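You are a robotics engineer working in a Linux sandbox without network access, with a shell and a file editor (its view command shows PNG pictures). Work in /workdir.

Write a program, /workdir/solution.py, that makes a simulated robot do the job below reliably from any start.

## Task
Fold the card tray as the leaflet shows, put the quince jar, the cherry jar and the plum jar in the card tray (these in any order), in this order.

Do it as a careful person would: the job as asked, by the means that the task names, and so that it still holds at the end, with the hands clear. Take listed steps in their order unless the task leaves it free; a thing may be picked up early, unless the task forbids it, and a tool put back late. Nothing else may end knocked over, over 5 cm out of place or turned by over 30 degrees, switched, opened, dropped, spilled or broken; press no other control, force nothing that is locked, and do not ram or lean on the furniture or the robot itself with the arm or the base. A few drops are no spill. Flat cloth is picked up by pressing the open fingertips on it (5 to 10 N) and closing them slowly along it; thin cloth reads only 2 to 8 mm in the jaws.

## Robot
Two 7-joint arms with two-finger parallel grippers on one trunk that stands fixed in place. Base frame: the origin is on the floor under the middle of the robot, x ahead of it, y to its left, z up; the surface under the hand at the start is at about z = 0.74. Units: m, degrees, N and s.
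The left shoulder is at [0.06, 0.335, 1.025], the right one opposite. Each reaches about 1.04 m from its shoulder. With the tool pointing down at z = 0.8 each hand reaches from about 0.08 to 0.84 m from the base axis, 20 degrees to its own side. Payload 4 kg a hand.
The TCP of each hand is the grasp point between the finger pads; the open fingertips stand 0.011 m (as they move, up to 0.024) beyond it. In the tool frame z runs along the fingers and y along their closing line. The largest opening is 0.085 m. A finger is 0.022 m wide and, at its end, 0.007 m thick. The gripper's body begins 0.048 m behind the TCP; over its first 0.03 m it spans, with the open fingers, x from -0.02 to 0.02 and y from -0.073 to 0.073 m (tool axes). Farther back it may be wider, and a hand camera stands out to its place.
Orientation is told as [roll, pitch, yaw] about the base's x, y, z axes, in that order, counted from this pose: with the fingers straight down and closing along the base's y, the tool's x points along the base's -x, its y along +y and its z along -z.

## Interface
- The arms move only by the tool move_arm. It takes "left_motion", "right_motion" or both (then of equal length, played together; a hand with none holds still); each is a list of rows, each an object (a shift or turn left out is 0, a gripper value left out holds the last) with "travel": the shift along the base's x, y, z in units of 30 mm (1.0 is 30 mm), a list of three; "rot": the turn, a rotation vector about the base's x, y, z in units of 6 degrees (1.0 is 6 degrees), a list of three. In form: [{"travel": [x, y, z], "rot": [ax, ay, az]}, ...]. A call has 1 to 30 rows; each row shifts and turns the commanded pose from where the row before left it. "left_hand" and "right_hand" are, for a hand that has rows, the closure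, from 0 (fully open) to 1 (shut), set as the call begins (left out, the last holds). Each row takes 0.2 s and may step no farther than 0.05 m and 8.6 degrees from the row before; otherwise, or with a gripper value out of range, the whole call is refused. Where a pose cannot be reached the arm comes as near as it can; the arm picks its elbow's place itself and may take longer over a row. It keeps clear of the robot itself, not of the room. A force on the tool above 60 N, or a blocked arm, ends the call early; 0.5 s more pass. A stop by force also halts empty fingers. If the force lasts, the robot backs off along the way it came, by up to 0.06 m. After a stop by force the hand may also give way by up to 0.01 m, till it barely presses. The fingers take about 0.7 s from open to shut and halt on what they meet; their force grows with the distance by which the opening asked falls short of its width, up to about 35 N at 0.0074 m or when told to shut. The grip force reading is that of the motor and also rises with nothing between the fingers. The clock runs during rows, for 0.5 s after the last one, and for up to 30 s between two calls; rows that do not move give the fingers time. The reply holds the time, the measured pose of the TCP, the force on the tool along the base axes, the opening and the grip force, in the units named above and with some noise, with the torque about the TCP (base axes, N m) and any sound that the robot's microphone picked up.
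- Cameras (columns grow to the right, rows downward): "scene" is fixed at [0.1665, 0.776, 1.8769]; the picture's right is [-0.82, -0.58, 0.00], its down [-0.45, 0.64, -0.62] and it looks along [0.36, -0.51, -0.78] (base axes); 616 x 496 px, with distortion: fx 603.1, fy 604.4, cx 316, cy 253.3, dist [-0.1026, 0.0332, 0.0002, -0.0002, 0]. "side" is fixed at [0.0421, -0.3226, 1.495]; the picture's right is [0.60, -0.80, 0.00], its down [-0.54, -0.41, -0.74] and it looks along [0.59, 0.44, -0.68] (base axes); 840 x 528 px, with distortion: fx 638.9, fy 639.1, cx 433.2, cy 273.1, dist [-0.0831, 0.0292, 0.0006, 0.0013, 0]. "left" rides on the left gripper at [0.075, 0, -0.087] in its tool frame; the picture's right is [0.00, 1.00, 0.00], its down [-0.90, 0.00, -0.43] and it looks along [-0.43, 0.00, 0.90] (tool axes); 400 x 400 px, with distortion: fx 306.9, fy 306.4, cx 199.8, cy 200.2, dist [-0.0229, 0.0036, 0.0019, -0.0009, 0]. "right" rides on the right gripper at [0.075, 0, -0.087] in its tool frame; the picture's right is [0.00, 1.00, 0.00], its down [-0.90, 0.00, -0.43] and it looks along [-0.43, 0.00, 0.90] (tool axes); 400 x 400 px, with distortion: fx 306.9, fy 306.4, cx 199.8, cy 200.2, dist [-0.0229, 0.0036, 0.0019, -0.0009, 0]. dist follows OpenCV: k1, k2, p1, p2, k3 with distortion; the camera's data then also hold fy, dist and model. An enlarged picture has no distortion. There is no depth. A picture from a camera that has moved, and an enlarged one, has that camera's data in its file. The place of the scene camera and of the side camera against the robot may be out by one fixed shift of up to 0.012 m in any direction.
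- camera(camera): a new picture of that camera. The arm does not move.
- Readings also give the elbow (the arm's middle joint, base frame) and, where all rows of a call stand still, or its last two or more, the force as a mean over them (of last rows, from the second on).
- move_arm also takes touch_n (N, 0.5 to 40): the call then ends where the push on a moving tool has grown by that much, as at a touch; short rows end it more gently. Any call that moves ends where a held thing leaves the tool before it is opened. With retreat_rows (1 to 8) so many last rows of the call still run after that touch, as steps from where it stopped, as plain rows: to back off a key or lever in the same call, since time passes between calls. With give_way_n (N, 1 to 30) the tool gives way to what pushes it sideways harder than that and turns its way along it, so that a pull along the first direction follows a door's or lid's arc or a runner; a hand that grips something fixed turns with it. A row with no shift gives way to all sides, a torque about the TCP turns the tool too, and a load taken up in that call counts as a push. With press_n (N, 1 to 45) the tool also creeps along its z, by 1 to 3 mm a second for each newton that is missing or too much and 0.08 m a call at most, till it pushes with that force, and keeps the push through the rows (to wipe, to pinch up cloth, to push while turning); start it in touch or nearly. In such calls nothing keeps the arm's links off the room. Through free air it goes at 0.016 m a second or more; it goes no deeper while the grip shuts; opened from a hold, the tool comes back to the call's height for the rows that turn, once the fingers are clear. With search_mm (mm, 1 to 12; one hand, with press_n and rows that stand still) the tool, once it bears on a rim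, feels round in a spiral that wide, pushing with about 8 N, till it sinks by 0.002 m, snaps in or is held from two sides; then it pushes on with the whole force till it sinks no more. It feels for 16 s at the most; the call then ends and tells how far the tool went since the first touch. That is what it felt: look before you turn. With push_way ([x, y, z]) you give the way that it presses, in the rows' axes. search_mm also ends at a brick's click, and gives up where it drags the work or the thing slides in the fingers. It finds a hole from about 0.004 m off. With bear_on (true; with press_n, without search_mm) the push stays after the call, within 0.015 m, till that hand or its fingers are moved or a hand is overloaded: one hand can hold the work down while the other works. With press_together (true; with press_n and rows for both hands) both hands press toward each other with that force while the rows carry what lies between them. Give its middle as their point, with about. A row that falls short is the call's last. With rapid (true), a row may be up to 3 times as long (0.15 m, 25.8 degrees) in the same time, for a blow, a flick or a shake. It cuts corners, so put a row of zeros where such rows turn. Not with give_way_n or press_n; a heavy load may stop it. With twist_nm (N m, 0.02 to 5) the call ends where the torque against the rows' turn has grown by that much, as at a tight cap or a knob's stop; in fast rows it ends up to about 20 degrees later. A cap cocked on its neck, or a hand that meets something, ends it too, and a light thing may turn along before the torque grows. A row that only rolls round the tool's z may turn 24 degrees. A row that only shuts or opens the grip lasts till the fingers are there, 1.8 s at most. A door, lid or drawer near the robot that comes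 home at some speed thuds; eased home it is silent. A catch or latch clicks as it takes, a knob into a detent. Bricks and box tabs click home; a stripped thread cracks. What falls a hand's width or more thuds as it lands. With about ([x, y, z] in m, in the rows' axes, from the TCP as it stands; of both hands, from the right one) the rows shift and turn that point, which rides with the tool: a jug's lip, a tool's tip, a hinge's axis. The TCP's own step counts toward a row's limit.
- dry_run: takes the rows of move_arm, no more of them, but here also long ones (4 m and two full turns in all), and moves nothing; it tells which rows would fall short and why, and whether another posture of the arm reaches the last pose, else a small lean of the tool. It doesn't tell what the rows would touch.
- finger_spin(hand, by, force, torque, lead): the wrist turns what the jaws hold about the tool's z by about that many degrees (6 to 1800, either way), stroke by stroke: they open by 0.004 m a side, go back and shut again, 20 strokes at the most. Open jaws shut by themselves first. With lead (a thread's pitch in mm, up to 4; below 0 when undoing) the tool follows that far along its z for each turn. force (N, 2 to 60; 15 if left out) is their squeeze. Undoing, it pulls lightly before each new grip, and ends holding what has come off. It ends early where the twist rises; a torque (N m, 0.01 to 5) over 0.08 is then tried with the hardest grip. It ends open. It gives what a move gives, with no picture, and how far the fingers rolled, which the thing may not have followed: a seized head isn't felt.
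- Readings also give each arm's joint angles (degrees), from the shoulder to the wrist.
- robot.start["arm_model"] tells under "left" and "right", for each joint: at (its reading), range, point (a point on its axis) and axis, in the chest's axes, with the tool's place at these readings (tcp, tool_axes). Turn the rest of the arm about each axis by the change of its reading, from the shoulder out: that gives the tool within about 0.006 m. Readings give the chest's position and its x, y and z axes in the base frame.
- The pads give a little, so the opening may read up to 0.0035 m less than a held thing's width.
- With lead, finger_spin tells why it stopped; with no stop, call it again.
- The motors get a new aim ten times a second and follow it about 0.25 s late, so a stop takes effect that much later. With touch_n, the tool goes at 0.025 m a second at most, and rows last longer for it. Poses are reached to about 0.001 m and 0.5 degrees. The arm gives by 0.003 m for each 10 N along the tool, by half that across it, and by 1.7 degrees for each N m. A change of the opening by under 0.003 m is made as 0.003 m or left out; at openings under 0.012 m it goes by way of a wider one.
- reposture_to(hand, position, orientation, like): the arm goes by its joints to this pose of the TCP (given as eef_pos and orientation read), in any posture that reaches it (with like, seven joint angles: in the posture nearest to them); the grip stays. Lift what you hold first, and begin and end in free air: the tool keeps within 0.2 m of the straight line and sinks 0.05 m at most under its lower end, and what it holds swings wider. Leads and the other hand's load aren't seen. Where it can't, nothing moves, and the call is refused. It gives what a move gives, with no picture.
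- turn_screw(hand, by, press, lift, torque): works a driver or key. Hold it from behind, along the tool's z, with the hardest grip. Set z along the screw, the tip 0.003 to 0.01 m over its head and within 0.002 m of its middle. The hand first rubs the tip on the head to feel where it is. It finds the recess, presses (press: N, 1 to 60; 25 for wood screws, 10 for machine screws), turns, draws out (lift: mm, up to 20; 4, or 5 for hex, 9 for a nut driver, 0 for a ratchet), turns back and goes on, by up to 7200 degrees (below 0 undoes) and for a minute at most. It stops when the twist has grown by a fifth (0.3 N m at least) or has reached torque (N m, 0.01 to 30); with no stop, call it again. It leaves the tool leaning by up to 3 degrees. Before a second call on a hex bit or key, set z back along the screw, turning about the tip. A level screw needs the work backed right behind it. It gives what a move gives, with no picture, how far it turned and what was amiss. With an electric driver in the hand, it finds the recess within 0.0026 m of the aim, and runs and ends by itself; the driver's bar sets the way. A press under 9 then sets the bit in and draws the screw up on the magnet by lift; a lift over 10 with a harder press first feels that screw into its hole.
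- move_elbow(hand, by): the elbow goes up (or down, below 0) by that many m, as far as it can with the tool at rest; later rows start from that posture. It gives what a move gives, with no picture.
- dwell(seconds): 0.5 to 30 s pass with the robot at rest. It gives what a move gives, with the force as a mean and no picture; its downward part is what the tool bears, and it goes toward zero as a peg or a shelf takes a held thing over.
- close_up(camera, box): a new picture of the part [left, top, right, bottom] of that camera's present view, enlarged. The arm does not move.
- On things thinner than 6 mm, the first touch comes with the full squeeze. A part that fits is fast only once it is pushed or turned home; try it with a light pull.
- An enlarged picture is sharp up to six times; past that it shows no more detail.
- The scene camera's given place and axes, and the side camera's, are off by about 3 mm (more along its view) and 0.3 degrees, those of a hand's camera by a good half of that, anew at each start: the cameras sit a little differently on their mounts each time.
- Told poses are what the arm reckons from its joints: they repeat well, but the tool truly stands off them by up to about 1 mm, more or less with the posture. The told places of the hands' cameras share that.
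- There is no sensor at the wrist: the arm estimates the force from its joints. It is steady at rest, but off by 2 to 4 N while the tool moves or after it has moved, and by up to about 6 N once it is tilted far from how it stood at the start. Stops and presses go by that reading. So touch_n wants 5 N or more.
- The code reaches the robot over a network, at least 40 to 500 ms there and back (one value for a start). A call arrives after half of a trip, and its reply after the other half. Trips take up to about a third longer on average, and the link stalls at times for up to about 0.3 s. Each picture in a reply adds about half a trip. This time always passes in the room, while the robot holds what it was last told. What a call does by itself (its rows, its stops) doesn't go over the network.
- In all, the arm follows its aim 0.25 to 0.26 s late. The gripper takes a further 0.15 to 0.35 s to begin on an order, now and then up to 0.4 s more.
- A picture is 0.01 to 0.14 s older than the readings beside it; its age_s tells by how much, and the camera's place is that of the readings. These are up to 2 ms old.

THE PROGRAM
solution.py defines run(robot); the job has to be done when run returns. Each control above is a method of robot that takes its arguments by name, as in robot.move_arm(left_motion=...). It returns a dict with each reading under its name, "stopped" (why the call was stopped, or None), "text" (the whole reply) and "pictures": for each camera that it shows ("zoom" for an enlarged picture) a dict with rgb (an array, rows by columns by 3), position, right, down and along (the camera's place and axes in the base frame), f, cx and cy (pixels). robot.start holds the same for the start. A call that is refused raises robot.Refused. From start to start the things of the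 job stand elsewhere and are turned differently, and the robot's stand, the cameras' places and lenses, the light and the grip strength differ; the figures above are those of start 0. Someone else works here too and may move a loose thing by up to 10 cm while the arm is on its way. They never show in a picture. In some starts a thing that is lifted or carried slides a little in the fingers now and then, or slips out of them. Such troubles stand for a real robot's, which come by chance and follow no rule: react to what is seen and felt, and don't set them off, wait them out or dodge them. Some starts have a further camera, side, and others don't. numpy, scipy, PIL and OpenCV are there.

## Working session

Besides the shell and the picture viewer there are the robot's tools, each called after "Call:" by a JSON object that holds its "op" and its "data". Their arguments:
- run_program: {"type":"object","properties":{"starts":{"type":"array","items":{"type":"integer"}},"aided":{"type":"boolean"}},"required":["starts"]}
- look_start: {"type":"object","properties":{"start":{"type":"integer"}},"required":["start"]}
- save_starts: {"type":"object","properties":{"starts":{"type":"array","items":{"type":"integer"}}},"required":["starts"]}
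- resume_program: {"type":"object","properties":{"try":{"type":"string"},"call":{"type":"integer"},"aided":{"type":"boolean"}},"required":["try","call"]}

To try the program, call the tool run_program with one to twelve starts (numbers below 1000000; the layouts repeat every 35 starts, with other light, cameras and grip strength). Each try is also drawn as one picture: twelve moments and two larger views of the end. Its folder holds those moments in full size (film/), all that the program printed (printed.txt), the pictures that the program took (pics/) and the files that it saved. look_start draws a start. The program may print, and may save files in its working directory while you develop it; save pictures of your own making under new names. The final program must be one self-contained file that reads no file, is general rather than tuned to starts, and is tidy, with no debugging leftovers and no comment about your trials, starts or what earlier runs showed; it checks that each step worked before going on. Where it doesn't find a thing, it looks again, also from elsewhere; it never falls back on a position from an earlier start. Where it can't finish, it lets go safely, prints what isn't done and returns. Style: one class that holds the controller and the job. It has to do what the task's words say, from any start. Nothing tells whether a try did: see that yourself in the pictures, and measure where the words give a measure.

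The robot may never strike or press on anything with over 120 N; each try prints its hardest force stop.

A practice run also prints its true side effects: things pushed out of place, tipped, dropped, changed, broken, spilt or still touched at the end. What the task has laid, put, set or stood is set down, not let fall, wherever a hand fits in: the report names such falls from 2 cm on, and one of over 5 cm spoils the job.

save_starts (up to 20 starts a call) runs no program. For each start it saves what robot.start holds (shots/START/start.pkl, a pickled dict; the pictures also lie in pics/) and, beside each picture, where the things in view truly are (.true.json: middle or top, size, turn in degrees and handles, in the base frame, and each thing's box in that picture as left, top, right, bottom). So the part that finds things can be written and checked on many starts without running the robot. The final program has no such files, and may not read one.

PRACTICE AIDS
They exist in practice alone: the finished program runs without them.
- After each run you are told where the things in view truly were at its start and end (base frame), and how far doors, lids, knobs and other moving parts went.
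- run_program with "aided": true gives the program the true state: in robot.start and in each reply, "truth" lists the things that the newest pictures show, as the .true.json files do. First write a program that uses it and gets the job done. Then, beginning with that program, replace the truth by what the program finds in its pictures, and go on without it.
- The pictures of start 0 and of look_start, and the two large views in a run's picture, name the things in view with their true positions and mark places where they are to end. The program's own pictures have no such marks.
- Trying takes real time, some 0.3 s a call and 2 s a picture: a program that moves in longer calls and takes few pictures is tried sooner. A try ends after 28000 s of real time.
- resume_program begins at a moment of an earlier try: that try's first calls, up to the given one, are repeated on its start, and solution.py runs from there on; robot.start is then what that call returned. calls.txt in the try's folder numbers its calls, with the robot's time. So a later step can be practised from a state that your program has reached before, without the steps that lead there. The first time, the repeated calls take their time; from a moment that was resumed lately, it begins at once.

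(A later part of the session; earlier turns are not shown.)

Call:
{"op": "run_program", "data": {"starts": [96,97,98,99,100,101,102,103,104,105,106,107]}}

```text
start 96: the program ran to its end; ended at 1132 s after 503 calls; force stops 0; side effects: none; picture: runs/091_start96/film.png
truly, at the start (base frame, m): card tray middle [0.596, 0.107, 0.741], turned 59.0 degrees; quince jar middle [0.542, 0.541, 0.776], turned -80.0 degrees; card tray inside top [0.593, 0.109, 0.743], turned 59.0 degrees; cherry jar middle [0.847, -0.142, 0.776], turned 117.0 degrees; plum jar middle [0.589, -0.257, 0.776], turned -164.0 degrees; card tray right back ear middle [0.591, 0.286, 0.741], turned to 0.0 degrees (shut 90.0, open 0.0); card tray right outer wall middle [0.676, 0.24, 0.741], turned to 0.0 degrees (shut 90.0, open 0.0); card tray right wall top middle [0.694, 0.27, 0.741], turned to 0.0 degrees (shut 90.0, open 0.0); card tray back wall middle [0.512, 0.158, 0.741], turned to 0.0 degrees (shut 90.0, open 0.0); card tray right inner wall middle [0.712, 0.299, 0.741], turned to 0.0 degrees (shut 90.0, open 0.0); card tray left inner wall middle [0.481, -0.085, 0.741], turned to 0.0 degrees (shut 90.0, open 0.0); card tray left wall top middle [0.498, -0.055, 0.741], turned to 0.0 degrees (shut 90.0, open 0.0); card tray left front ear middle [0.602, -0.071, 0.741], turned to 0.0 degrees (shut 90.0, open 0.0); card tray left outer wall middle [0.516, -0.026, 0.741], turned to 0.0 degrees (shut 90.0, open 0.0); card tray right front ear middle [0.757, 0.186, 0.741], turned to 0.0 degrees (shut 90.0, open 0.0); card tray left back ear middle [0.436, 0.029, 0.741], turned to 0.0 degrees (shut 90.0, open 0.0)
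truly, at the end (base frame, m): card tray middle [0.564, 0.067, 0.741], turned 89.0 degrees; quince jar middle [0.568, 0.136, 0.779], turned -52.0 degrees; card tray inside top [0.56, 0.067, 0.743], turned 89.0 degrees; cherry jar middle [0.829, -0.195, 0.776], turned 126.0 degrees; plum jar middle [0.564, -0.005, 0.779], turned 165.0 degrees; card tray right wall top middle [0.567, 0.187, 0.804], turned to 93.7 degrees (shut 90.0, open 0.0); card tray left wall top middle [0.561, -0.054, 0.804], turned to 92.4 degrees (shut 90.0, open 0.0); card tray left back ear middle [0.525, -0.053, 0.772], turned to 89.6 degrees (shut 90.0, open 0.0); card tray right outer wall middle [0.567, 0.19, 0.773], turned to 89.6 degrees (shut 90.0, open 0.0); card tray left outer wall middle [0.561, -0.057, 0.773], turned to 89.6 degrees (shut 90.0, open 0.0); card tray right inner wall middle [0.567, 0.183, 0.773], turned to 85.6 degrees (shut 90.0, open 0.0); card tray left inner wall middle [0.562, -0.05, 0.773], turned to 86.9 degrees (shut 90.0, open 0.0); card tray right front ear middle [0.604, 0.186, 0.772], turned to 89.6 degrees (shut 90.0, open 0.0); card tray left front ear middle [0.598, -0.054, 0.772], turned to 89.6 degrees (shut 90.0, open 0.0); card tray back wall middle [0.498, 0.068, 0.773], turned to 89.8 degrees (shut 90.0, open 0.0); card tray front wall middle [0.631, 0.065, 0.773], turned to 89.9 degrees (shut 90.0, open 0.0)
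truly, parts that move: card tray right back ear turns from 90 (shut) to 0 (open) degrees: 0 at the start, -0.3 to 130.2 on the way, 89.6 at the end; card tray right outer wall turns from 90 (shut) to 0 (open) degrees: 0 at the start, 0 to 91.7 on the way, 89.6 at the end; card tray right wall top turns from 90 (shut) to 0 (open) degrees: 0 at the start, 0 to 98.3 on the way, 93.7 at the end; card tray back wall turns from 90 (shut) to 0 (open) degrees: 0 at the start, 0 to 134.2 on the way, 89.8 at the end; card tray right inner wall turns from 90 (shut) to 0 (open) degrees: 0 at the start, 0 to 109.9 on the way, 85.6 at the end; card tray left inner wall turns from 90 (shut) to 0 (open) degrees: 0 at the start, 0 to 109.6 on the way, 86.9 at the end; card tray left wall top turns from 90 (shut) to 0 (open) degrees: 0 at the start, -0.7 to 99.1 on the way, 92.4 at the end; card tray left front ear turns from 90 (shut) to 0 (open) degrees: 0 at the start, -0.1 to 131.3 on the way, 89.6 at the end
Could not put the cherry jar in the tray: the cherry jar is not where it was
Could not stand the cherry jar up: the right hand fell short of a pose
Could not stand the cherry jar up: the right hand fell short of a pose
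Could not stand the cherry jar up: the right hand fell short of a pose
Could not stand the cherry jar up: the right hand fell short of a pose
Could not stand the cherry jar up: the right hand fell short of a pose
Could not stand the cherry jar up: the right hand fell short of a pose
Giving up trying to stand the cherry jar up
Not done: the cherry jar is not in the tray

start 97: the program ran to its end; ended at 844 s after 383 calls; force stops 0; side effects: none; picture: runs/091_start97/film.png
truly, at the start (base frame, m): card tray middle [0.526, 0.061, 0.741], turned 93.0 degrees; quince jar middle [0.686, 0.431, 0.776], turned -12.0 degrees; card tray inside top [0.522, 0.06, 0.743], turned 93.0 degrees; cherry jar middle [0.686, -0.25, 0.776], turned 45.0 degrees; plum jar middle [0.565, -0.241, 0.776], turned -38.0 degrees; card tray right outer wall middle [0.518, 0.215, 0.741], turned to 0.0 degrees (shut 90.0, open 0.0); card tray right wall top middle [0.517, 0.25, 0.741], turned to 0.0 degrees (shut 90.0, open 0.0); card tray right inner wall middle [0.515, 0.284, 0.741], turned to 0.0 degrees (shut 90.0, open 0.0); card tray right back ear middle [0.422, 0.206, 0.741], turned to 0.0 degrees (shut 90.0, open 0.0); card tray right front ear middle [0.615, 0.215, 0.741], turned to 0.0 degrees (shut 90.0, open 0.0); card tray left inner wall middle [0.536, -0.163, 0.741], turned to 0.0 degrees (shut 90.0, open 0.0); card tray left wall top middle [0.535, -0.129, 0.741], turned to 0.0 degrees (shut 90.0, open 0.0); card tray left outer wall middle [0.533, -0.094, 0.741], turned to 0.0 degrees (shut 90.0, open 0.0); card tray left back ear middle [0.436, -0.094, 0.741], turned to 0.0 degrees (shut 90.0, open 0.0); card tray left front ear middle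 [0.629, -0.085, 0.741], turned to 0.0 degrees (shut 90.0, open 0.0); card tray back wall middle [0.428, 0.056, 0.741], turned to 0.0 degrees (shut 90.0, open 0.0)
truly, at the end (base frame, m): card tray middle [0.47, 0.072, 0.741], turned 91.0 degrees; quince jar middle [0.47, 0.141, 0.779], turned 19.0 degrees; card tray inside top [0.466, 0.072, 0.743], turned 91.0 degrees; cherry jar middle [0.473, 0.0, 0.779], turned 16.0 degrees; plum jar middle [0.471, 0.072, 0.779], turned -64.0 degrees; card tray left wall top middle [0.473, -0.048, 0.804], turned to 93.4 degrees (shut 90.0, open 0.0); card tray right wall top middle [0.467, 0.192, 0.804], turned to 94.7 degrees (shut 90.0, open 0.0); card tray left back ear middle [0.436, -0.049, 0.772], turned to 89.6 degrees (shut 90.0, open 0.0); card tray right back ear middle [0.43, 0.192, 0.772], turned to 89.6 degrees (shut 90.0, open 0.0); card tray right outer wall middle [0.467, 0.196, 0.773], turned to 89.6 degrees (shut 90.0, open 0.0); card tray left outer wall middle [0.473, -0.051, 0.773], turned to 89.6 degrees (shut 90.0, open 0.0); card tray left inner wall middle [0.472, -0.044, 0.773], turned to 86.0 degrees (shut 90.0, open 0.0); card tray right inner wall middle [0.467, 0.189, 0.773], turned to 84.6 degrees (shut 90.0, open 0.0); card tray right front ear middle [0.504, 0.193, 0.772], turned to 89.6 degrees (shut 90.0, open 0.0); card tray left front ear middle [0.509, -0.047, 0.772], turned to 89.6 degrees (shut 90.0, open 0.0); card tray back wall middle [0.403, 0.071, 0.773], turned to 89.4 degrees (shut 90.0, open 0.0)
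truly, parts that move: card tray right outer wall turns from 90 (shut) to 0 (open) degrees: 0 at the start, 0 to 92.2 on the way, 89.6 at the end; card tray right wall top turns from 90 (shut) to 0 (open) degrees: 0 at the start, -0.4 to 98.3 on the way, 94.7 at the end; card tray right inner wall turns from 90 (shut) to 0 (open) degrees: 0 at the start, 0 to 100.5 on the way, 84.6 at the end; card tray right back ear turns from 90 (shut) to 0 (open) degrees: 0 at the start, -0.1 to 131 on the way, 89.6 at the end; card tray right front ear turns from 90 (shut) to 0 (open) degrees: 0 at the start, -0.1 to 130.8 on the way, 89.6 at the end; card tray left inner wall turns from 90 (shut) to 0 (open) degrees: 0 at the start, 0 to 106.8 on the way, 86 at the end; card tray left wall top turns from 90 (shut) to 0 (open) degrees: 0 at the start, 0 to 99 on the way, 93.4 at the end; card tray left outer wall turns from 90 (shut) to 0 (open) degrees: 0 at the start, 0 to 91.5 on the way, 89.6 at the end

start 98: the program ran to its end; ended at 841 s after 401 calls; force stops 0; side effects: none; picture: runs/091_start98/film.png
truly, at the start (base frame, m): card tray middle [0.559, 0.042, 0.741], turned 119.0 degrees; quince jar middle [0.584, 0.355, 0.776], turned 27.0 degrees; card tray inside top [0.555, 0.04, 0.743], turned 119.0 degrees; cherry jar middle [0.469, -0.196, 0.776], turned -147.0 degrees; plum jar middle [0.608, -0.315, 0.776], turned 161.0 degrees; card tray right outer wall middle [0.483, 0.178, 0.741], turned to 0.0 degrees (shut 90.0, open 0.0); card tray right wall top middle [0.466, 0.208, 0.741], turned to 0.0 degrees (shut 90.0, open 0.0); card tray right front ear middle [0.57, 0.22, 0.741], turned to 0.0 degrees (shut 90.0, open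 0.0); card tray right inner wall middle [0.45, 0.238, 0.741], turned to 0.0 degrees (shut 90.0, open 0.0); card tray left back ear middle [0.547, -0.136, 0.741], turned to 0.0 degrees (shut 90.0, open 0.0); card tray right back ear middle [0.401, 0.126, 0.741], turned to 0.0 degrees (shut 90.0, open 0.0); card tray front wall middle [0.644, 0.09, 0.741], turned to 0.0 degrees (shut 90.0, open 0.0); card tray left wall top middle [0.651, -0.124, 0.741], turned to 0.0 degrees (shut 90.0, open 0.0); card tray left outer wall middle [0.634, -0.093, 0.741], turned to 0.0 degrees (shut 90.0, open 0.0); card tray left inner wall middle [0.667, -0.154, 0.741], turned to 0.0 degrees (shut 90.0, open 0.0); card tray back wall middle [0.473, -0.005, 0.741], turned to 0.0 degrees (shut 90.0, open 0.0)
truly, at the end (base frame, m): card tray middle [0.473, 0.07, 0.741], turned 92.0 degrees; quince jar middle [0.472, 0.14, 0.779], turned 58.0 degrees; card tray inside top [0.469, 0.07, 0.743], turned 92.0 degrees; cherry jar middle [0.477, 0.0, 0.779], turned -175.0 degrees; plum jar middle [0.474, 0.072, 0.779], turned 133.0 degrees; card tray left wall top middle [0.476, -0.05, 0.804], turned to 93.2 degrees (shut 90.0, open 0.0); card tray right wall top middle [0.47, 0.191, 0.804], turned to 93.0 degrees (shut 90.0, open 0.0); card tray left back ear middle [0.439, -0.051, 0.772], turned to 89.6 degrees (shut 90.0, open 0.0); card tray right back ear middle [0.433, 0.189, 0.772], turned to 89.6 degrees (shut 90.0, open 0.0); card tray left outer wall middle [0.476, -0.053, 0.773], turned to 89.6 degrees (shut 90.0, open 0.0); card tray right outer wall middle [0.47, 0.194, 0.773], turned to 89.6 degrees (shut 90.0, open 0.0); card tray left inner wall middle [0.476, -0.046,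 0.773], turned to 86.2 degrees (shut 90.0, open 0.0); card tray right inner wall middle [0.47, 0.187, 0.773], turned to 86.3 degrees (shut 90.0, open 0.0); card tray left front ear middle [0.512, -0.049, 0.771], turned to 89.6 degrees (shut 90.0, open 0.0); card tray right front ear middle [0.506, 0.191, 0.771], turned to 89.6 degrees (shut 90.0, open 0.0); card tray back wall middle [0.406, 0.069, 0.773], turned to 89.3 degrees (shut 90.0, open 0.0)
truly, parts that move: card tray right outer wall turns from 90 (shut) to 0 (open) degrees: 0 at the start, 0 to 90.4 on the way, 89.6 at the end; card tray right wall top turns from 90 (shut) to 0 (open) degrees: 0 at the start, -0.4 to 98.6 on the way, 93 at the end; card tray right front ear turns from 90 (shut) to 0 (open) degrees: 0 at the start, -0.4 to 129.8 on the way, 89.6 at the end; card tray right inner wall turns from 90 (shut) to 0 (open) degrees: 0 at the start, 0 to 109.4 on the way, 86.3 at the end; card tray left back ear turns from 90 (shut) to 0 (open) degrees: 0 at the start, 0 to 128.6 on the way, 89.6 at the end; card tray right back ear turns from 90 (shut) to 0 (open) degrees: 0 at the start, 0 to 128.4 on the way, 89.6 at the end; card tray front wall turns from 90 (shut) to 0 (open) degrees: 0 at the start, 0 to 134.3 on the way, 90.5 at the end; card tray left wall top turns from 90 (shut) to 0 (open) degrees: 0 at the start, -0.5 to 99.1 on the way, 93.2 at the end

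start 99: the program ran to its end; ended at 849 s after 400 calls; force stops 0; side effects: none; picture: runs/091_start99/film.png
truly, at the start (base frame, m): card tray middle [0.548, -0.05, 0.741], turned 75.0 degrees; quince jar middle [0.458, 0.337, 0.776], turned -176.0 degrees; card tray inside top [0.544, -0.049, 0.743], turned 75.0 degrees; cherry jar middle [0.457, -0.36, 0.776], turned -1.0 degrees; plum jar middle [0.55, -0.45, 0.776], turned 48.0 degrees; card tray right outer wall middle [0.589, 0.1, 0.741], turned to 0.0 degrees (shut 90.0, open 0.0); card tray right back ear middle [0.494, 0.12, 0.741], turned to 0.0 degrees (shut 90.0, open 0.0); card tray right wall top middle [0.598, 0.134, 0.741], turned to 0.0 degrees (shut 90.0, open 0.0); card tray right inner wall middle [0.607, 0.167, 0.741], turned to 0.0 degrees (shut 90.0, open 0.0); card tray back wall middle [0.453, -0.024, 0.741], turned to 0.0 degrees (shut 90.0, open 0.0); card tray left inner wall middle [0.489, -0.266, 0.741], turned to 0.0 degrees (shut 90.0, open 0.0); card tray right front ear middle [0.681, 0.069, 0.741], turned to 0.0 degrees (shut 90.0, open 0.0); card tray left wall top middle [0.498, -0.233, 0.741], turned to 0.0 degrees (shut 90.0, open 0.0); card tray front wall middle [0.643, -0.075, 0.741], turned to 0.0 degrees (shut 90.0, open 0.0); card tray left outer wall middle [0.507, -0.199, 0.741], turned to 0.0 degrees (shut 90.0, open 0.0); card tray left back ear middle [0.415, -0.169, 0.741], turned to 0.0 degrees (shut 90.0, open 0.0)
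truly, at the end (base frame, m): card tray middle [0.473, 0.067, 0.741], turned 88.0 degrees; quince jar middle [0.476, 0.136, 0.779], turned -148.0 degrees; card tray inside top [0.469, 0.067, 0.743], turned 88.0 degrees; cherry jar middle [0.476, 0.069, 0.779], turned -29.0 degrees; plum jar middle [0.474, -0.004, 0.779], turned 17.0 degrees; card tray left wall top middle [0.469, -0.053, 0.804], turned to 93.4 degrees (shut 90.0, open 0.0); card tray right wall top middle [0.476, 0.187, 0.804], turned to 93.2 degrees (shut 90.0, open 0.0); card tray left back ear middle [0.432, -0.052, 0.772], turned to 89.6 degrees (shut 90.0, open 0.0); card tray right back ear middle [0.439, 0.188, 0.772], turned to 89.6 degrees (shut 90.0, open 0.0); card tray left outer wall middle [0.469, -0.057, 0.773], turned to 89.6 degrees (shut 90.0, open 0.0); card tray right outer wall middle [0.476, 0.19, 0.773], turned to 89.6 degrees (shut 90.0, open 0.0); card tray left inner wall middle [0.469, -0.049, 0.773], turned to 85.9 degrees (shut 90.0, open 0.0); card tray right inner wall middle [0.476, 0.183, 0.773], turned to 86.1 degrees (shut 90.0, open 0.0); card tray left front ear middle [0.506, -0.054, 0.772], turned to 89.6 degrees (shut 90.0, open 0.0); card tray right front ear middle [0.513, 0.186, 0.772], turned to 89.6 degrees (shut 90.0, open 0.0); card tray back wall middle [0.406, 0.069, 0.773], turned to 89.4 degrees (shut 90.0, open 0.0)
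truly, parts that move: card tray right outer wall turns from 90 (shut) to 0 (open) degrees: 0 at the start, 0 to 90.4 on the way, 89.6 at the end; card tray right back ear turns from 90 (shut) to 0 (open) degrees: 0 at the start, -0.7 to 129.3 on the way, 89.6 at the end; card tray right wall top turns from 90 (shut) to 0 (open) degrees: 0 at the start, -0.3 to 98.8 on the way, 93.2 at the end; card tray right inner wall turns from 90 (shut) to 0 (open) degrees: 0 at the start, 0 to 109.4 on the way, 86.1 at the end; card tray back wall turns from 90 (shut) to 0 (open) degrees: 0 at the start, 0 to 134.5 on the way, 89.4 at the end; card tray left inner wall turns from 90 (shut) to 0 (open) degrees: 0 at the start, 0 to 108.5 on the way, 85.9 at the end; card tray right front ear turns from 90 (shut) to 0 (open) degrees: 0 at the start, -0.1 to 129.5 on the way, 89.6 at the end; card tray left wall top turns from 90 (shut) to 0 (open) degrees: 0 at the start, -0.4 to 99 on the way, 93.4 at the end

start 100: the program ran to its end; ended at 859 s after 401 calls; force stops 0; side effects: none; picture: runs/091_start100/film.png
truly, at the start (base frame, m): card tray middle [0.471, 0.098, 0.741], turned -119.0 degrees; quince jar middle [0.584, 0.428, 0.776], turned -76.0 degrees; card tray inside top [0.475, 0.096, 0.743], turned -119.0 degrees; cherry jar middle [0.404, -0.224, 0.776], turned 38.0 degrees; plum jar middle [0.603, -0.192, 0.776], turned -4.0 degrees; card tray left inner wall middle [0.581, 0.293, 0.741], turned to 0.0 degrees (shut 90.0, open 0.0); card tray left wall top middle [0.564, 0.263, 0.741], turned to 0.0 degrees (shut 90.0, open 0.0); card tray left front ear middle [0.46, 0.276, 0.741], turned to 0.0 degrees (shut 90.0, open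 0.0); card tray left outer wall middle [0.547, 0.233, 0.741], turned to 0.0 degrees (shut 90.0, open 0.0); card tray left back ear middle [0.629, 0.181, 0.741], turned to 0.0 degrees (shut 90.0, open 0.0); card tray right back ear middle [0.482, -0.08, 0.741], turned to 0.0 degrees (shut 90.0, open 0.0); card tray right wall top middle [0.378, -0.067, 0.741], turned to 0.0 degrees (shut 90.0, open 0.0); card tray right inner wall middle [0.361, -0.097, 0.741], turned to 0.0 degrees (shut 90.0, open 0.0); card tray right outer wall middle [0.395, -0.037, 0.741], turned to 0.0 degrees (shut 90.0, open 0.0); card tray front wall middle [0.386, 0.146, 0.741], turned to 0.0 degrees (shut 90.0, open 0.0); card tray right front ear middle [0.313, 0.015, 0.741], turned to 0.0 degrees (shut 90.0, open 0.0)
truly, at the end (base frame, m): card tray middle [0.424, 0.069, 0.741], turned -91.0 degrees; quince jar middle [0.425, 0.138, 0.779], turned -46.0 degrees; card tray inside top [0.428, 0.069, 0.743], turned -91.0 degrees; cherry jar middle [0.426, -0.002, 0.779], turned 8.0 degrees; plum jar middle [0.427, 0.07, 0.779], turned -34.0 degrees; card tray right wall top middle [0.423, -0.051, 0.804], turned to 92.6 degrees (shut 90.0, open 0.0); card tray left wall top middle [0.426, 0.189, 0.804], turned to 94.5 degrees (shut 90.0, open 0.0); card tray right front ear middle [0.386, -0.051, 0.772], turned to 89.6 degrees (shut 90.0, open 0.0); card tray left front ear middle [0.389, 0.19, 0.772], turned to 89.6 degrees (shut 90.0, open 0.0); card tray right outer wall middle [0.423, -0.055, 0.773], turned to 89.6 degrees (shut 90.0, open 0.0); card tray left outer wall middle [0.426, 0.192, 0.773], turned to 89.6 degrees (shut 90.0, open 0.0); card tray right inner wall middle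 [0.423, -0.047, 0.773], turned to 86.7 degrees (shut 90.0, open 0.0); card tray left inner wall middle [0.426, 0.185, 0.773], turned to 84.9 degrees (shut 90.0, open 0.0); card tray right back ear middle [0.46, -0.052, 0.772], turned to 89.6 degrees (shut 90.0, open 0.0); card tray left back ear middle [0.463, 0.188, 0.772], turned to 89.6 degrees (shut 90.0, open 0.0); card tray front wall middle [0.358, 0.07, 0.773], turned to 89.3 degrees (shut 90.0, open 0.0)
truly, parts that move: card tray left inner wall turns from 90 (shut) to 0 (open) degrees: 0 at the start, 0 to 98.9 on the way, 84.9 at the end; card tray left wall top turns from 90 (shut) to 0 (open) degrees: 0 at the start, -0.1 to 98.2 on the way, 94.5 at the end; card tray left front ear turns from 90 (shut) to 0 (open) degrees: 0 at the start, 0 to 129.9 on the way, 89.6 at the end; card tray left outer wall turns from 90 (shut) to 0 (open) degrees: 0 at the start, 0 to 91.5 on the way, 89.6 at the end; card tray left back ear turns from 90 (shut) to 0 (open) degrees: 0 at the start, -0.8 to 130.3 on the way, 89.6 at the end; card tray right back ear turns from 90 (shut) to 0 (open) degrees: 0 at the start, -0.8 to 131.7 on the way, 89.6 at the end; card tray right wall top turns from 90 (shut) to 0 (open) degrees: 0 at the start, 0 to 99.3 on the way, 92.6 at the end; card tray right inner wall turns from 90 (shut) to 0 (open) degrees: 0 at the start, 0 to 109.1 on the way, 86.7 at the end

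start 101: the program ran to its end; ended at 821 s after 416 calls; force stops 0; side effects: none; picture: runs/091_start101/film.png
truly, at the start (base frame, m): card tray middle [0.604, 0.078, 0.741], turned -104.0 degrees; quince jar middle [0.441, 0.361, 0.776], turned 149.0 degrees; card tray inside top [0.608, 0.077, 0.743], turned -104.0 degrees; cherry jar middle [0.473, -0.253, 0.776], turned -178.0 degrees; plum jar middle [0.562, -0.347, 0.776], turned 177.0 degrees; card tray left front ear middle [0.547, 0.247, 0.741], turned to 0.0 degrees (shut 90.0, open 0.0); card tray left wall top middle [0.65, 0.262, 0.741], turned to 0.0 degrees (shut 90.0, open 0.0); card tray left inner wall middle [0.659, 0.295, 0.741], turned to 0.0 degrees (shut 90.0, open 0.0); card tray left outer wall middle [0.642, 0.228, 0.741], turned to 0.0 degrees (shut 90.0, open 0.0); card tray right inner wall middle [0.55, -0.14, 0.741], turned to 0.0 degrees (shut 90.0, open 0.0); card tray right wall top middle [0.558, -0.106, 0.741], turned to 0.0 degrees (shut 90.0, open 0.0); card tray front wall middle [0.509, 0.102, 0.741], turned to 0.0 degrees (shut 90.0, open 0.0); card tray right outer wall middle [0.566, -0.073, 0.741], turned to 0.0 degrees (shut 90.0, open 0.0); card tray left back ear middle [0.734, 0.2, 0.741], turned to 0.0 degrees (shut 90.0, open 0.0); card tray right front ear middle [0.474, -0.044, 0.741], turned to 0.0 degrees (shut 90.0, open 0.0); card tray right back ear middle [0.661, -0.091, 0.741], turned to 0.0 degrees (shut 90.0, open 0.0)
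truly, at the end (base frame, m): card tray middle [0.427, 0.073, 0.741], turned -91.0 degrees; quince jar middle [0.432, 0.145, 0.779], turned 179.0 degrees; card tray inside top [0.431, 0.073, 0.743], turned -91.0 degrees; cherry jar middle [0.428, 0.001, 0.779], turned 153.0 degrees; plum jar middle [0.431, 0.076, 0.779], turned 147.0 degrees; card tray right wall top middle [0.426, -0.048, 0.804], turned to 94.8 degrees (shut 90.0, open 0.0); card tray left wall top middle [0.429, 0.193, 0.804], turned to 93.8 degrees (shut 90.0, open 0.0); card tray right front ear middle [0.389, -0.047, 0.772], turned to 89.6 degrees (shut 90.0, open 0.0); card tray right outer wall middle [0.426, -0.051, 0.773], turned to 89.6 degrees (shut 90.0, open 0.0); card tray left front ear middle [0.392, 0.193, 0.772], turned to 89.6 degrees (shut 90.0, open 0.0); card tray left outer wall middle [0.429, 0.196, 0.773], turned to 89.6 degrees (shut 90.0, open 0.0); card tray right inner wall middle [0.426, -0.044, 0.773], turned to 84.5 degrees (shut 90.0, open 0.0); card tray left inner wall middle [0.429, 0.189, 0.773], turned to 85.6 degrees (shut 90.0, open 0.0); card tray right back ear middle [0.463, -0.048, 0.772], turned to 89.6 degrees (shut 90.0, open 0.0); card tray left back ear middle [0.465, 0.192, 0.772], turned to 89.6 degrees (shut 90.0, open 0.0); card tray front wall middle [0.36, 0.073, 0.773], turned to 89.4 degrees (shut 90.0, open 0.0)
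truly, parts that move: card tray left front ear turns from 90 (shut) to 0 (open) degrees: 0 at the start, -0.1 to 129.8 on the way, 89.6 at the end; card tray left wall top turns from 90 (shut) to 0 (open) degrees: 0 at the start, -0.5 to 98.3 on the way, 93.8 at the end; card tray left inner wall turns from 90 (shut) to 0 (open) degrees: 0 at the start, 0 to 104.8 on the way, 85.6 at the end; card tray left outer wall turns from 90 (shut) to 0 (open) degrees: 0 at the start, 0 to 90.4 on the way, 89.6 at the end; card tray right inner wall turns from 90 (shut) to 0 (open) degrees: 0 at the start, 0 to 97.6 on the way, 84.5 at the end; card tray right wall top turns from 90 (shut) to 0 (open) degrees: 0 at the start, -0.6 to 99.3 on the way, 94.8 at the end; card tray front wall turns from 90 (shut) to 0 (open) degrees: 0 at the start, 0 to 134.1 on the way, 89.4 at the end; card tray right outer wall turns from 90 (shut) to 0 (open) degrees: 0 at the start, 0 to 92.9 on the way, 89.6 at the end

start 102: the program ran to its end; ended at 794 s after 394 calls; force stops 0; side effects: none; picture: runs/091_start102/film.png
truly, at the start (base frame, m): card tray middle [0.598, -0.019, 0.741], turned -80.0 degrees; quince jar middle [0.537, 0.407, 0.776], turned -72.0 degrees; card tray inside top [0.602, -0.018, 0.743], turned -80.0 degrees; cherry jar middle [0.55, -0.39, 0.776], turned -69.0 degrees; plum jar middle [0.447, -0.497, 0.776], turned 161.0 degrees; card tray left wall top middle [0.564, 0.168, 0.741], turned to 0.0 degrees (shut 90.0, open 0.0); card tray left inner wall middle [0.558, 0.202, 0.741], turned to 0.0 degrees (shut 90.0, open 0.0); card tray left outer wall middle [0.57, 0.134, 0.741], turned to 0.0 degrees (shut 90.0, open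 0.0); card tray left front ear middle [0.476, 0.112, 0.741], turned to 0.0 degrees (shut 90.0, open 0.0); card tray left back ear middle [0.667, 0.146, 0.741], turned to 0.0 degrees (shut 90.0, open 0.0); card tray right inner wall middle [0.638, -0.239, 0.741], turned to 0.0 degrees (shut 90.0, open 0.0); card tray right wall top middle [0.632, -0.205, 0.741], turned to 0.0 degrees (shut 90.0, open 0.0); card tray right front ear middle [0.53, -0.183, 0.741], turned to 0.0 degrees (shut 90.0, open 0.0); card tray front wall middle [0.502, -0.036, 0.741], turned to 0.0 degrees (shut 90.0, open 0.0); card tray right outer wall middle [0.626, -0.171, 0.741], turned to 0.0 degrees (shut 90.0, open 0.0); card tray back wall middle [0.695, -0.001, 0.741], turned to 0.0 degrees (shut 90.0, open 0.0)
truly, at the end (base frame, m): card tray middle [0.469, 0.068, 0.741], turned -90.0 degrees; quince jar middle [0.472, 0.137, 0.779], turned -42.0 degrees; card tray inside top [0.473, 0.068, 0.743], turned -90.0 degrees; cherry jar middle [0.471, 0.069, 0.779], turned -99.0 degrees; plum jar middle [0.47, -0.001, 0.779], turned 134.0 degrees; card tray left wall top middle [0.468, 0.188, 0.804], turned to 93.7 degrees (shut 90.0, open 0.0); card tray right wall top middle [0.47, -0.052, 0.804], turned to 92.9 degrees (shut 90.0, open 0.0); card tray left front ear middle [0.432, 0.188, 0.772], turned to 89.6 degrees (shut 90.0, open 0.0); card tray left outer wall middle [0.468, 0.191, 0.773], turned to 89.6 degrees (shut 90.0, open 0.0); card tray right front ear middle [0.433, -0.053, 0.772], turned to 89.6 degrees (shut 90.0, open 0.0); card tray right outer wall middle [0.47, -0.056, 0.773], turned to 89.6 degrees (shut 90.0, open 0.0); card tray left inner wall middle [0.468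, 0.184, 0.773], turned to 85.7 degrees (shut 90.0, open 0.0); card tray right inner wall middle [0.47, -0.049, 0.773], turned to 86.5 degrees (shut 90.0, open 0.0); card tray left back ear middle [0.505, 0.188, 0.772], turned to 89.6 degrees (shut 90.0, open 0.0); card tray right back ear middle [0.507, -0.052, 0.772], turned to 89.6 degrees (shut 90.0, open 0.0); card tray front wall middle [0.402, 0.067, 0.773], turned to 89.4 degrees (shut 90.0, open 0.0)
truly, parts that move: card tray left wall top turns from 90 (shut) to 0 (open) degrees: 0 at the start, -0.5 to 98.2 on the way, 93.7 at the end; card tray left inner wall turns from 90 (shut) to 0 (open) degrees: 0 at the start, 0 to 109.6 on the way, 85.7 at the end; card tray left outer wall turns from 90 (shut) to 0 (open) degrees: 0 at the start, 0 to 91.9 on the way, 89.6 at the end; card tray left front ear turns from 90 (shut) to 0 (open) degrees: 0 at the start, -0.6 to 128.9 on the way, 89.6 at the end; card tray left back ear turns from 90 (shut) to 0 (open) degrees: 0 at the start, -0.9 to 130.2 on the way, 89.6 at the end; card tray right inner wall turns from 90 (shut) to 0 (open) degrees: 0 at the start, 0 to 99.6 on the way, 86.5 at the end; card tray right wall top turns from 90 (shut) to 0 (open) degrees: 0 at the start, -0.4 to 98.5 on the way, 92.9 at the end; card tray right front ear turns from 90 (shut) to 0 (open) degrees: 0 at the start, -0.6 to 129.1 on the way, 89.6 at the end

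start 103: the program ran to its end; ended at 778 s after 389 calls; force stops 0; side effects: none; picture: runs/091_start103/film.png
truly, at the start (base frame, m): card tray middle [0.496, -0.053, 0.741], turned 76.0 degrees; quince jar middle [0.463, 0.364, 0.776], turned 145.0 degrees; card tray inside top [0.492, -0.052, 0.743], turned 76.0 degrees; cherry jar middle [0.573, -0.447, 0.776], turned -119.0 degrees; plum jar middle [0.594, -0.331, 0.776], turned -144.0 degrees; card tray right back ear middle [0.438, 0.115, 0.741], turned to 0.0 degrees (shut 90.0, open 0.0); card tray left inner wall middle [0.441, -0.271, 0.741], turned to 0.0 degrees (shut 90.0, open 0.0); card tray left wall top middle [0.449, -0.238, 0.741], turned to 0.0 degrees (shut 90.0, open 0.0); card tray right outer wall middle [0.533, 0.097, 0.741], turned to 0.0 degrees (shut 90.0, open 0.0); card tray right wall top middle [0.542, 0.131, 0.741], turned to 0.0 degrees (shut 90.0, open 0.0); card tray right inner wall middle [0.55, 0.164, 0.741], turned to 0.0 degrees (shut 90.0, open 0.0); card tray left outer wall middle [0.458, -0.204, 0.741], turned to 0.0 degrees (shut 90.0, open 0.0); card tray left front ear middle [0.553, -0.222, 0.741], turned to 0.0 degrees (shut 90.0, open 0.0); card tray left back ear middle [0.365, -0.175, 0.741], turned to 0.0 degrees (shut 90.0, open 0.0); card tray back wall middle [0.4, -0.03, 0.741], turned to 0.0 degrees (shut 90.0, open 0.0); card tray right front ear middle [0.626, 0.069, 0.741], turned to 0.0 degrees (shut 90.0, open 0.0)
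truly, at the end (base frame, m): card tray middle [0.469, 0.07, 0.741], turned 90.0 degrees; quince jar middle [0.47, 0.14, 0.779], turned 175.0 degrees; card tray inside top [0.465, 0.07, 0.743], turned 90.0 degrees; cherry jar middle [0.471, 0.001, 0.779], turned -149.0 degrees; plum jar middle [0.47, 0.069, 0.779], turned -174.0 degrees; card tray left wall top middle [0.468, -0.05, 0.804], turned to 92.0 degrees (shut 90.0, open 0.0); card tray right wall top middle [0.469, 0.19, 0.804], turned to 94.2 degrees (shut 90.0, open 0.0); card tray left back ear middle [0.431, -0.05, 0.772], turned to 89.6 degrees (shut 90.0, open 0.0); card tray right back ear middle [0.432, 0.191, 0.772], turned to 89.6 degrees (shut 90.0, open 0.0); card tray left outer wall middle [0.468, -0.053, 0.773], turned to 89.6 degrees (shut 90.0, open 0.0); card tray right outer wall middle [0.469, 0.194, 0.773], turned to 89.6 degrees (shut 90.0, open 0.0); card tray left inner wall middle [0.468, -0.046, 0.773], turned to 87.4 degrees (shut 90.0, open 0.0); card tray right inner wall middle [0.469, 0.187, 0.773], turned to 85.2 degrees (shut 90.0, open 0.0); card tray left front ear middle [0.505, -0.05, 0.772], turned to 89.6 degrees (shut 90.0, open 0.0); card tray right front ear middle [0.506, 0.19, 0.772], turned to 89.6 degrees (shut 90.0, open 0.0); card tray back wall middle [0.402, 0.07, 0.773], turned to 89.2 degrees (shut 90.0, open 0.0)
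truly, parts that move: card tray right back ear turns from 90 (shut) to 0 (open) degrees: 0 at the start, 0 to 128.7 on the way, 89.6 at the end; card tray left inner wall turns from 90 (shut) to 0 (open) degrees: 0 at the start, 0 to 109 on the way, 87.4 at the end; card tray left wall top turns from 90 (shut) to 0 (open) degrees: 0 at the start, -0.4 to 99.5 on the way, 92 at the end; card tray right outer wall turns from 90 (shut) to 0 (open) degrees: 0 at the start, 0 to 91 on the way, 89.6 at the end; card tray right wall top turns from 90 (shut) to 0 (open) degrees: 0 at the start, -0.5 to 99.2 on the way, 94.2 at the end; card tray right inner wall turns from 90 (shut) to 0 (open) degrees: 0 at the start, 0 to 106.9 on the way, 85.2 at the end; card tray left outer wall turns from 90 (shut) to 0 (open) degrees: 0 at the start, 0 to 91.2 on the way, 89.6 at the end; card tray left front ear turns from 90 (shut) to 0 (open) degrees: 0 at the start, -0.2 to 131 on the way, 89.6 at the end

start 104: the program ran to its end; ended at 819 s after 406 calls; force stops 0; side effects: none; picture: runs/091_start104/film.png
truly, at the start (base frame, m): card tray middle [0.531, -0.076, 0.741], turned 119.0 degrees; quince jar middle [0.645, 0.267, 0.776], turned 61.0 degrees; card tray inside top [0.527, -0.078, 0.743], turned 119.0 degrees; cherry jar middle [0.47, -0.332, 0.776], turned 147.0 degrees; plum jar middle [0.638, -0.367, 0.776], turned -13.0 degrees; card tray right front ear middle [0.541, 0.102, 0.741], turned to 0.0 degrees (shut 90.0, open 0.0); card tray right outer wall middle [0.454, 0.059, 0.741], turned to 0.0 degrees (shut 90.0, open 0.0); card tray right wall top middle [0.437, 0.089, 0.741], turned to 0.0 degrees (shut 90.0, open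 0.0); card tray right inner wall middle [0.42, 0.119, 0.741], turned to 0.0 degrees (shut 90.0, open 0.0); card tray front wall middle [0.616, -0.027, 0.741], turned to 0.0 degrees (shut 90.0, open 0.0); card tray right back ear middle [0.373, 0.007, 0.741], turned to 0.0 degrees (shut 90.0, open 0.0); card tray back wall middle [0.445, -0.124, 0.741], turned to 0.0 degrees (shut 90.0, open 0.0); card tray left back ear middle [0.52, -0.254, 0.741], turned to 0.0 degrees (shut 90.0, open 0.0); leaflet middle [0.863, 0.178, 0.873], turned -76.0 degrees; card tray left inner wall middle [0.641, -0.271, 0.741], turned to 0.0 degrees (shut 90.0, open 0.0); card tray left front ear middle [0.688, -0.159, 0.741], turned to 0.0 degrees (shut 90.0, open 0.0)
truly, at the end (base frame, m): card tray middle [0.472, 0.07, 0.741], turned 90.0 degrees; quince jar middle [0.473, 0.141, 0.779], turned 91.0 degrees; card tray inside top [0.468, 0.07, 0.743], turned 90.0 degrees; cherry jar middle [0.472, 0.068, 0.779], turned 118.0 degrees; plum jar middle [0.474, -0.002, 0.779], turned -43.0 degrees; card tray left wall top middle [0.473, -0.05, 0.805], turned to 90.1 degrees (shut 90.0, open 0.0); card tray right wall top middle [0.471, 0.19, 0.804], turned to 94.2 degrees (shut 90.0, open 0.0); card tray right back ear middle [0.434, 0.19, 0.772], turned to 89.6 degrees (shut 90.0, open 0.0); card tray left back ear middle [0.436, -0.05, 0.772], turned to 89.6 degrees (shut 90.0, open 0.0); card tray right outer wall middle [0.471, 0.194, 0.773], turned to 89.6 degrees (shut 90.0, open 0.0); card tray left outer wall middle [0.473, -0.053, 0.773], turned to 89.6 degrees (shut 90.0, open 0.0); card tray left inner wall middle [0.473, -0.046, 0.773], turned to 89.2 degrees (shut 90.0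, open 0.0); card tray right inner wall middle [0.471, 0.186, 0.773], turned to 85.2 degrees (shut 90.0, open 0.0); card tray left front ear middle [0.509, -0.05, 0.772], turned to 89.6 degrees (shut 90.0, open 0.0); card tray right front ear middle [0.508, 0.19, 0.772], turned to 89.6 degrees (shut 90.0, open 0.0); card tray back wall middle [0.405, 0.07, 0.773], turned to 89.4 degrees (shut 90.0, open 0.0)
truly, parts that move: card tray right front ear turns from 90 (shut) to 0 (open) degrees: 0 at the start, -0.9 to 130 on the way, 89.6 at the end; card tray right outer wall turns from 90 (shut) to 0 (open) degrees: 0 at the start, 0 to 91.8 on the way, 89.6 at the end; card tray right wall top turns from 90 (shut) to 0 (open) degrees: 0 at the start, 0 to 99.1 on the way, 94.2 at the end; card tray right inner wall turns from 90 (shut) to 0 (open) degrees: 0 at the start, 0 to 109.7 on the way, 85.2 at the end; card tray front wall turns from 90 (shut) to 0 (open) degrees: 0 at the start, 0 to 134.6 on the way, 89.7 at the end; card tray right back ear turns from 90 (shut) to 0 (open) degrees: 0 at the start, 0 to 129 on the way, 89.6 at the end; card tray back wall turns from 90 (shut) to 0 (open) degrees: 0 at the start, 0 to 133.1 on the way, 89.4 at the end; card tray left back ear turns from 90 (shut) to 0 (open) degrees: 0 at the start, 0 to 129.6 on the way, 89.6 at the end
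Could not move the cherry jar aside: the cherry jar is not where it was

start 105: the program ran to its end; ended at 988 s after 412 calls; force stops 0; side effects: none; picture: runs/091_start105/film.png
truly, at the start (base frame, m): card tray middle [0.611, -0.013, 0.742], turned -61.0 degrees; quince jar middle [0.62, 0.437, 0.776], turned -82.0 degrees; card tray inside top [0.615, -0.011, 0.743], turned -61.0 degrees; cherry jar middle [0.808, -0.19, 0.777], turned -172.0 degrees; plum jar middle [0.768, -0.283, 0.776], turned 26.0 degrees; card tray left front ear middle [0.454, 0.071, 0.742], turned to -0.0 degrees (shut 90.0, open 0.0); card tray left wall top middle [0.519, 0.153, 0.742], turned to -0.0 degrees (shut 90.0, open 0.0); card tray left inner wall middle [0.503, 0.183, 0.742], turned to -0.0 degrees (shut 90.0, open 0.0); card tray left outer wall middle [0.536, 0.122, 0.742], turned to 0.0 degrees (shut 90.0, open 0.0); card tray right front ear middle [0.599, -0.191, 0.742], turned to 0.0 degrees (shut 90.0, open 0.0); card tray left back ear middle [0.623, 0.165, 0.742], turned to 0.0 degrees (shut 90.0, open 0.0); card tray front wall middle [0.525, -0.061, 0.742], turned to -0.0 degrees (shut 90.0, open 0.0); card tray right outer wall middle [0.686, -0.149, 0.742], turned to -0.0 degrees (shut 90.0, open 0.0); card tray right wall top middle [0.703, -0.179, 0.741], turned to -0.0 degrees (shut 90.0, open 0.0); card tray right inner wall middle [0.72, -0.209, 0.741], turned to 0.0 degrees (shut 90.0, open 0.0); card tray back wall middle [0.697, 0.034, 0.741], turned to 0.0 degrees (shut 90.0, open 0.0)
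truly, at the end (base frame, m): card tray middle [0.567, 0.069, 0.741], turned -88.0 degrees; quince jar middle [0.567, 0.139, 0.779], turned -50.0 degrees; card tray inside top [0.571, 0.069, 0.743], turned -88.0 degrees; cherry jar middle [0.571, -0.002, 0.779], turned 159.0 degrees; plum jar middle [0.568, 0.068, 0.779], turned -2.0 degrees; card tray right wall top middle [0.572, -0.051, 0.804], turned to 94.4 degrees (shut 90.0, open 0.0); card tray left wall top middle [0.563, 0.189, 0.804], turned to 94.2 degrees (shut 90.0, open 0.0); card tray right front ear middle [0.535, -0.053, 0.772], turned to 89.6 degrees (shut 90.0, open 0.0); card tray right outer wall middle [0.572, -0.055, 0.773], turned to 89.6 degrees (shut 90.0, open 0.0); card tray left front ear middle [0.526, 0.187, 0.772], turned to 89.6 degrees (shut 90.0, open 0.0); card tray left outer wall middle [0.563, 0.192, 0.773], turned to 89.6 degrees (shut 90.0, open 0.0); card tray right inner wall middle [0.572, -0.048, 0.773], turned to 85.0 degrees (shut 90.0, open 0.0); card tray left inner wall middle [0.563, 0.185, 0.773], turned to 85.1 degrees (shut 90.0, open 0.0); card tray right back ear middle [0.609, -0.05, 0.772], turned to 89.6 degrees (shut 90.0, open 0.0); card tray left back ear middle [0.6, 0.19, 0.772], turned to 89.6 degrees (shut 90.0, open 0.0); card tray front wall middle [0.501, 0.066, 0.773], turned to 90.1 degrees (shut 90.0, open 0.0)
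truly, parts that move: card tray left front ear turns from 90 (shut) to 0 (open) degrees: -0 at the start, -0.1 to 131 on the way, 89.6 at the end; card tray left wall top turns from 90 (shut) to 0 (open) degrees: -0 at the start, -0.2 to 98.9 on the way, 94.2 at the end; card tray left inner wall turns from 90 (shut) to 0 (open) degrees: -0 at the start, -0 to 107.7 on the way, 85.1 at the end; card tray left outer wall turns from 90 (shut) to 0 (open) degrees: 0 at the start, 0 to 91.2 on the way, 89.6 at the end; card tray right front ear turns from 90 (shut) to 0 (open) degrees: 0 at the start, -0.1 to 130.9 on the way, 89.6 at the end; card tray left back ear turns from 90 (shut) to 0 (open) degrees: 0 at the start, -0.5 to 130.4 on the way, 89.6 at the end; card tray front wall turns from 90 (shut) to 0 (open) degrees: -0 at the start, -0 to 133.8 on the way, 90.1 at the end; card tray right outer wall turns from 90 (shut) to 0 (open) degrees: -0 at the start, -0 to 90.7 on the way, 89.6 at the end

start 106: the program ran to its end; ended at 1007 s after 446 calls; force stops 0; side effects: none; picture: runs/091_start106/film.png
truly, at the start (base frame, m): card tray middle [0.614, -0.018, 0.741], turned 65.0 degrees; quince jar middle [0.593, 0.339, 0.776], turned 22.0 degrees; card tray inside top [0.61, -0.016, 0.743], turned 65.0 degrees; cherry jar middle [0.619, -0.319, 0.776], turned -16.0 degrees; plum jar middle [0.749, -0.3, 0.776], turned 88.0 degrees; card tray right back ear middle [0.59, 0.159, 0.741], turned to 0.0 degrees (shut 90.0, open 0.0); card tray left inner wall middle [0.518, -0.22, 0.741], turned to 0.0 degrees (shut 90.0, open 0.0); card tray left wall top middle [0.532, -0.189, 0.741], turned to 0.0 degrees (shut 90.0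, open 0.0); card tray left outer wall middle [0.547, -0.158, 0.741], turned to 0.0 degrees (shut 90.0, open 0.0); card tray left back ear middle [0.462, -0.112, 0.741], turned to 0.0 degrees (shut 90.0, open 0.0); card tray back wall middle [0.525, 0.024, 0.741], turned to 0.0 degrees (shut 90.0, open 0.0); card tray left front ear middle [0.637, -0.194, 0.741], turned to 0.0 degrees (shut 90.0, open 0.0); card tray right outer wall middle [0.68, 0.123, 0.741], turned to 0.0 degrees (shut 90.0, open 0.0); card tray right wall top middle [0.695, 0.154, 0.741], turned to 0.0 degrees (shut 90.0, open 0.0); card tray right inner wall middle [0.709, 0.185, 0.741], turned to 0.0 degrees (shut 90.0, open 0.0); card tray right front ear middle [0.765, 0.077, 0.741], turned to 0.0 degrees (shut 90.0, open 0.0)
truly, at the end (base frame, m): card tray middle [0.569, 0.069, 0.741], turned 89.0 degrees; quince jar middle [0.57, 0.139, 0.779], turned 50.0 degrees; card tray inside top [0.565, 0.069, 0.743], turned 89.0 degrees; cherry jar middle [0.569, -0.001, 0.779], turned -47.0 degrees; plum jar middle [0.571, 0.069, 0.779], turned 58.0 degrees; card tray left wall top middle [0.567, -0.051, 0.804], turned to 93.8 degrees (shut 90.0, open 0.0); card tray right wall top middle [0.571, 0.189, 0.804], turned to 94.0 degrees (shut 90.0, open 0.0); card tray left back ear middle [0.53, -0.051, 0.772], turned to 89.6 degrees (shut 90.0, open 0.0); card tray left outer wall middle [0.567, -0.055, 0.773], turned to 89.6 degrees (shut 90.0, open 0.0); card tray right outer wall middle [0.571, 0.192, 0.773], turned to 89.6 degrees (shut 90.0, open 0.0); card tray left inner wall middle [0.567, -0.047, 0.773], turned to 85.6 degrees (shut 90.0, open 0.0); card tray right inner wall middle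 [0.571, 0.185, 0.773], turned to 85.4 degrees (shut 90.0, open 0.0); card tray left front ear middle [0.604, -0.052, 0.772], turned to 89.6 degrees (shut 90.0, open 0.0); card tray right front ear middle [0.608, 0.188, 0.772], turned to 89.6 degrees (shut 90.0, open 0.0); card tray back wall middle [0.502, 0.07, 0.773], turned to 89.3 degrees (shut 90.0, open 0.0); card tray front wall middle [0.636, 0.068, 0.773], turned to 89.9 degrees (shut 90.0, open 0.0)
truly, parts that move: card tray right back ear turns from 90 (shut) to 0 (open) degrees: 0 at the start, 0 to 129.5 on the way, 89.6 at the end; card tray left inner wall turns from 90 (shut) to 0 (open) degrees: 0 at the start, 0 to 109.7 on the way, 85.6 at the end; card tray left wall top turns from 90 (shut) to 0 (open) degrees: 0 at the start, -0.3 to 99.4 on the way, 93.8 at the end; card tray left outer wall turns from 90 (shut) to 0 (open) degrees: 0 at the start, 0 to 91.4 on the way, 89.6 at the end; card tray left back ear turns from 90 (shut) to 0 (open) degrees: 0 at the start, 0 to 130 on the way, 89.6 at the end; card tray back wall turns from 90 (shut) to 0 (open) degrees: 0 at the start, 0 to 133.5 on the way, 89.3 at the end; card tray left front ear turns from 90 (shut) to 0 (open) degrees: 0 at the start, -0.1 to 129.3 on the way, 89.6 at the end; card tray right outer wall turns from 90 (shut) to 0 (open) degrees: 0 at the start, 0 to 90.4 on the way, 89.6 at the end

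start 107: the program ran to its end; ended at 888 s after 390 calls; force stops 0; side effects: none; picture: runs/091_start107/film.png
truly, at the start (base frame, m): card tray middle [0.68, 0.057, 0.741], turned -85.0 degrees; quince jar middle [0.56, 0.271, 0.776], turned 3.0 degrees; card tray inside top [0.684, 0.057, 0.743], turned -85.0 degrees; cherry jar middle [0.683, -0.369, 0.776], turned -121.0 degrees; plum jar middle [0.586, -0.348, 0.776], turned -165.0 degrees; card tray right front ear middle [0.597, -0.101, 0.741], turned to 0.0 degrees (shut 90.0, open 0.0); card tray right inner wall middle [0.699, -0.167, 0.741], turned to 0.0 degrees (shut 90.0, open 0.0); card tray right wall top middle [0.696, -0.133, 0.741], turned to 0.0 degrees (shut 90.0, open 0.0); card tray right outer wall middle [0.693, -0.098, 0.741], turned to 0.0 degrees (shut 90.0, open 0.0); card tray left front ear middle [0.572, 0.198, 0.741], turned to 0.0 degrees (shut 90.0, open 0.0); card tray front wall middle [0.583, 0.048, 0.741], turned to 0.0 degrees (shut 90.0, open 0.0); card tray right back ear middle [0.789, -0.085, 0.741], turned to 0.0 degrees (shut 90.0, open 0.0); card tray left outer wall middle [0.668, 0.211, 0.741], turned to 0.0 degrees (shut 90.0, open 0.0); card tray left wall top middle [0.665, 0.246, 0.741], turned to 0.0 degrees (shut 90.0, open 0.0); card tray left inner wall middle [0.662, 0.28, 0.741], turned to 0.0 degrees (shut 90.0, open 0.0); card tray back wall middle [0.778, 0.065, 0.741], turned to 0.0 degrees (shut 90.0, open 0.0)
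truly, at the end (base frame, m): card tray middle [0.572, 0.069, 0.741], turned -89.0 degrees; quince jar middle [0.572, 0.138, 0.779], turned 34.0 degrees; card tray inside top [0.576, 0.069, 0.743], turned -89.0 degrees; cherry jar middle [0.578, -0.003, 0.779], turned -149.0 degrees; plum jar middle [0.576, 0.07, 0.779], turned 166.0 degrees; card tray right wall top middle [0.575, -0.051, 0.804], turned to 94.5 degrees (shut 90.0, open 0.0); card tray left wall top middle [0.569, 0.189, 0.804], turned to 94.0 degrees (shut 90.0, open 0.0); card tray right front ear middle [0.538, -0.052, 0.772], turned to 89.6 degrees (shut 90.0, open 0.0); card tray left front ear middle [0.532, 0.188, 0.772], turned to 89.6 degrees (shut 90.0, open 0.0); card tray right outer wall middle [0.575, -0.054, 0.773], turned to 89.6 degrees (shut 90.0, open 0.0); card tray left outer wall middle [0.569, 0.193, 0.773], turned to 89.6 degrees (shut 90.0, open 0.0); card tray right inner wall middle [0.575, -0.047, 0.773], turned to 84.9 degrees (shut 90.0, open 0.0); card tray left inner wall middle [0.569, 0.185, 0.773], turned to 85.3 degrees (shut 90.0, open 0.0); card tray right back ear middle [0.612, -0.05, 0.772], turned to 89.6 degrees (shut 90.0, open 0.0); card tray left back ear middle [0.606, 0.19, 0.772], turned to 89.6 degrees (shut 90.0, open 0.0); card tray front wall middle [0.505, 0.067, 0.773], turned to 89.4 degrees (shut 90.0, open 0.0)
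truly, parts that move: card tray right front ear turns from 90 (shut) to 0 (open) degrees: 0 at the start, 0 to 128.7 on the way, 89.6 at the end; card tray right inner wall turns from 90 (shut) to 0 (open) degrees: 0 at the start, 0 to 106.7 on the way, 84.9 at the end; card tray right wall top turns from 90 (shut) to 0 (open) degrees: 0 at the start, -0.6 to 99.5 on the way, 94.5 at the end; card tray right outer wall turns from 90 (shut) to 0 (open) degrees: 0 at the start, 0 to 91.4 on the way, 89.6 at the end; card tray left front ear turns from 90 (shut) to 0 (open) degrees: 0 at the start, 0 to 128.4 on the way, 89.6 at the end; card tray front wall turns from 90 (shut) to 0 (open) degrees: 0 at the start, 0 to 133.4 on the way, 89.4 at the end; card tray right back ear turns from 90 (shut) to 0 (open) degrees: 0 at the start, -0.3 to 128.6 on the way, 89.6 at the end; card tray left outer wall turns from 90 (shut) to 0 (open) degrees: 0 at the start, 0 to 90.4 on the way, 89.6 at the end
```

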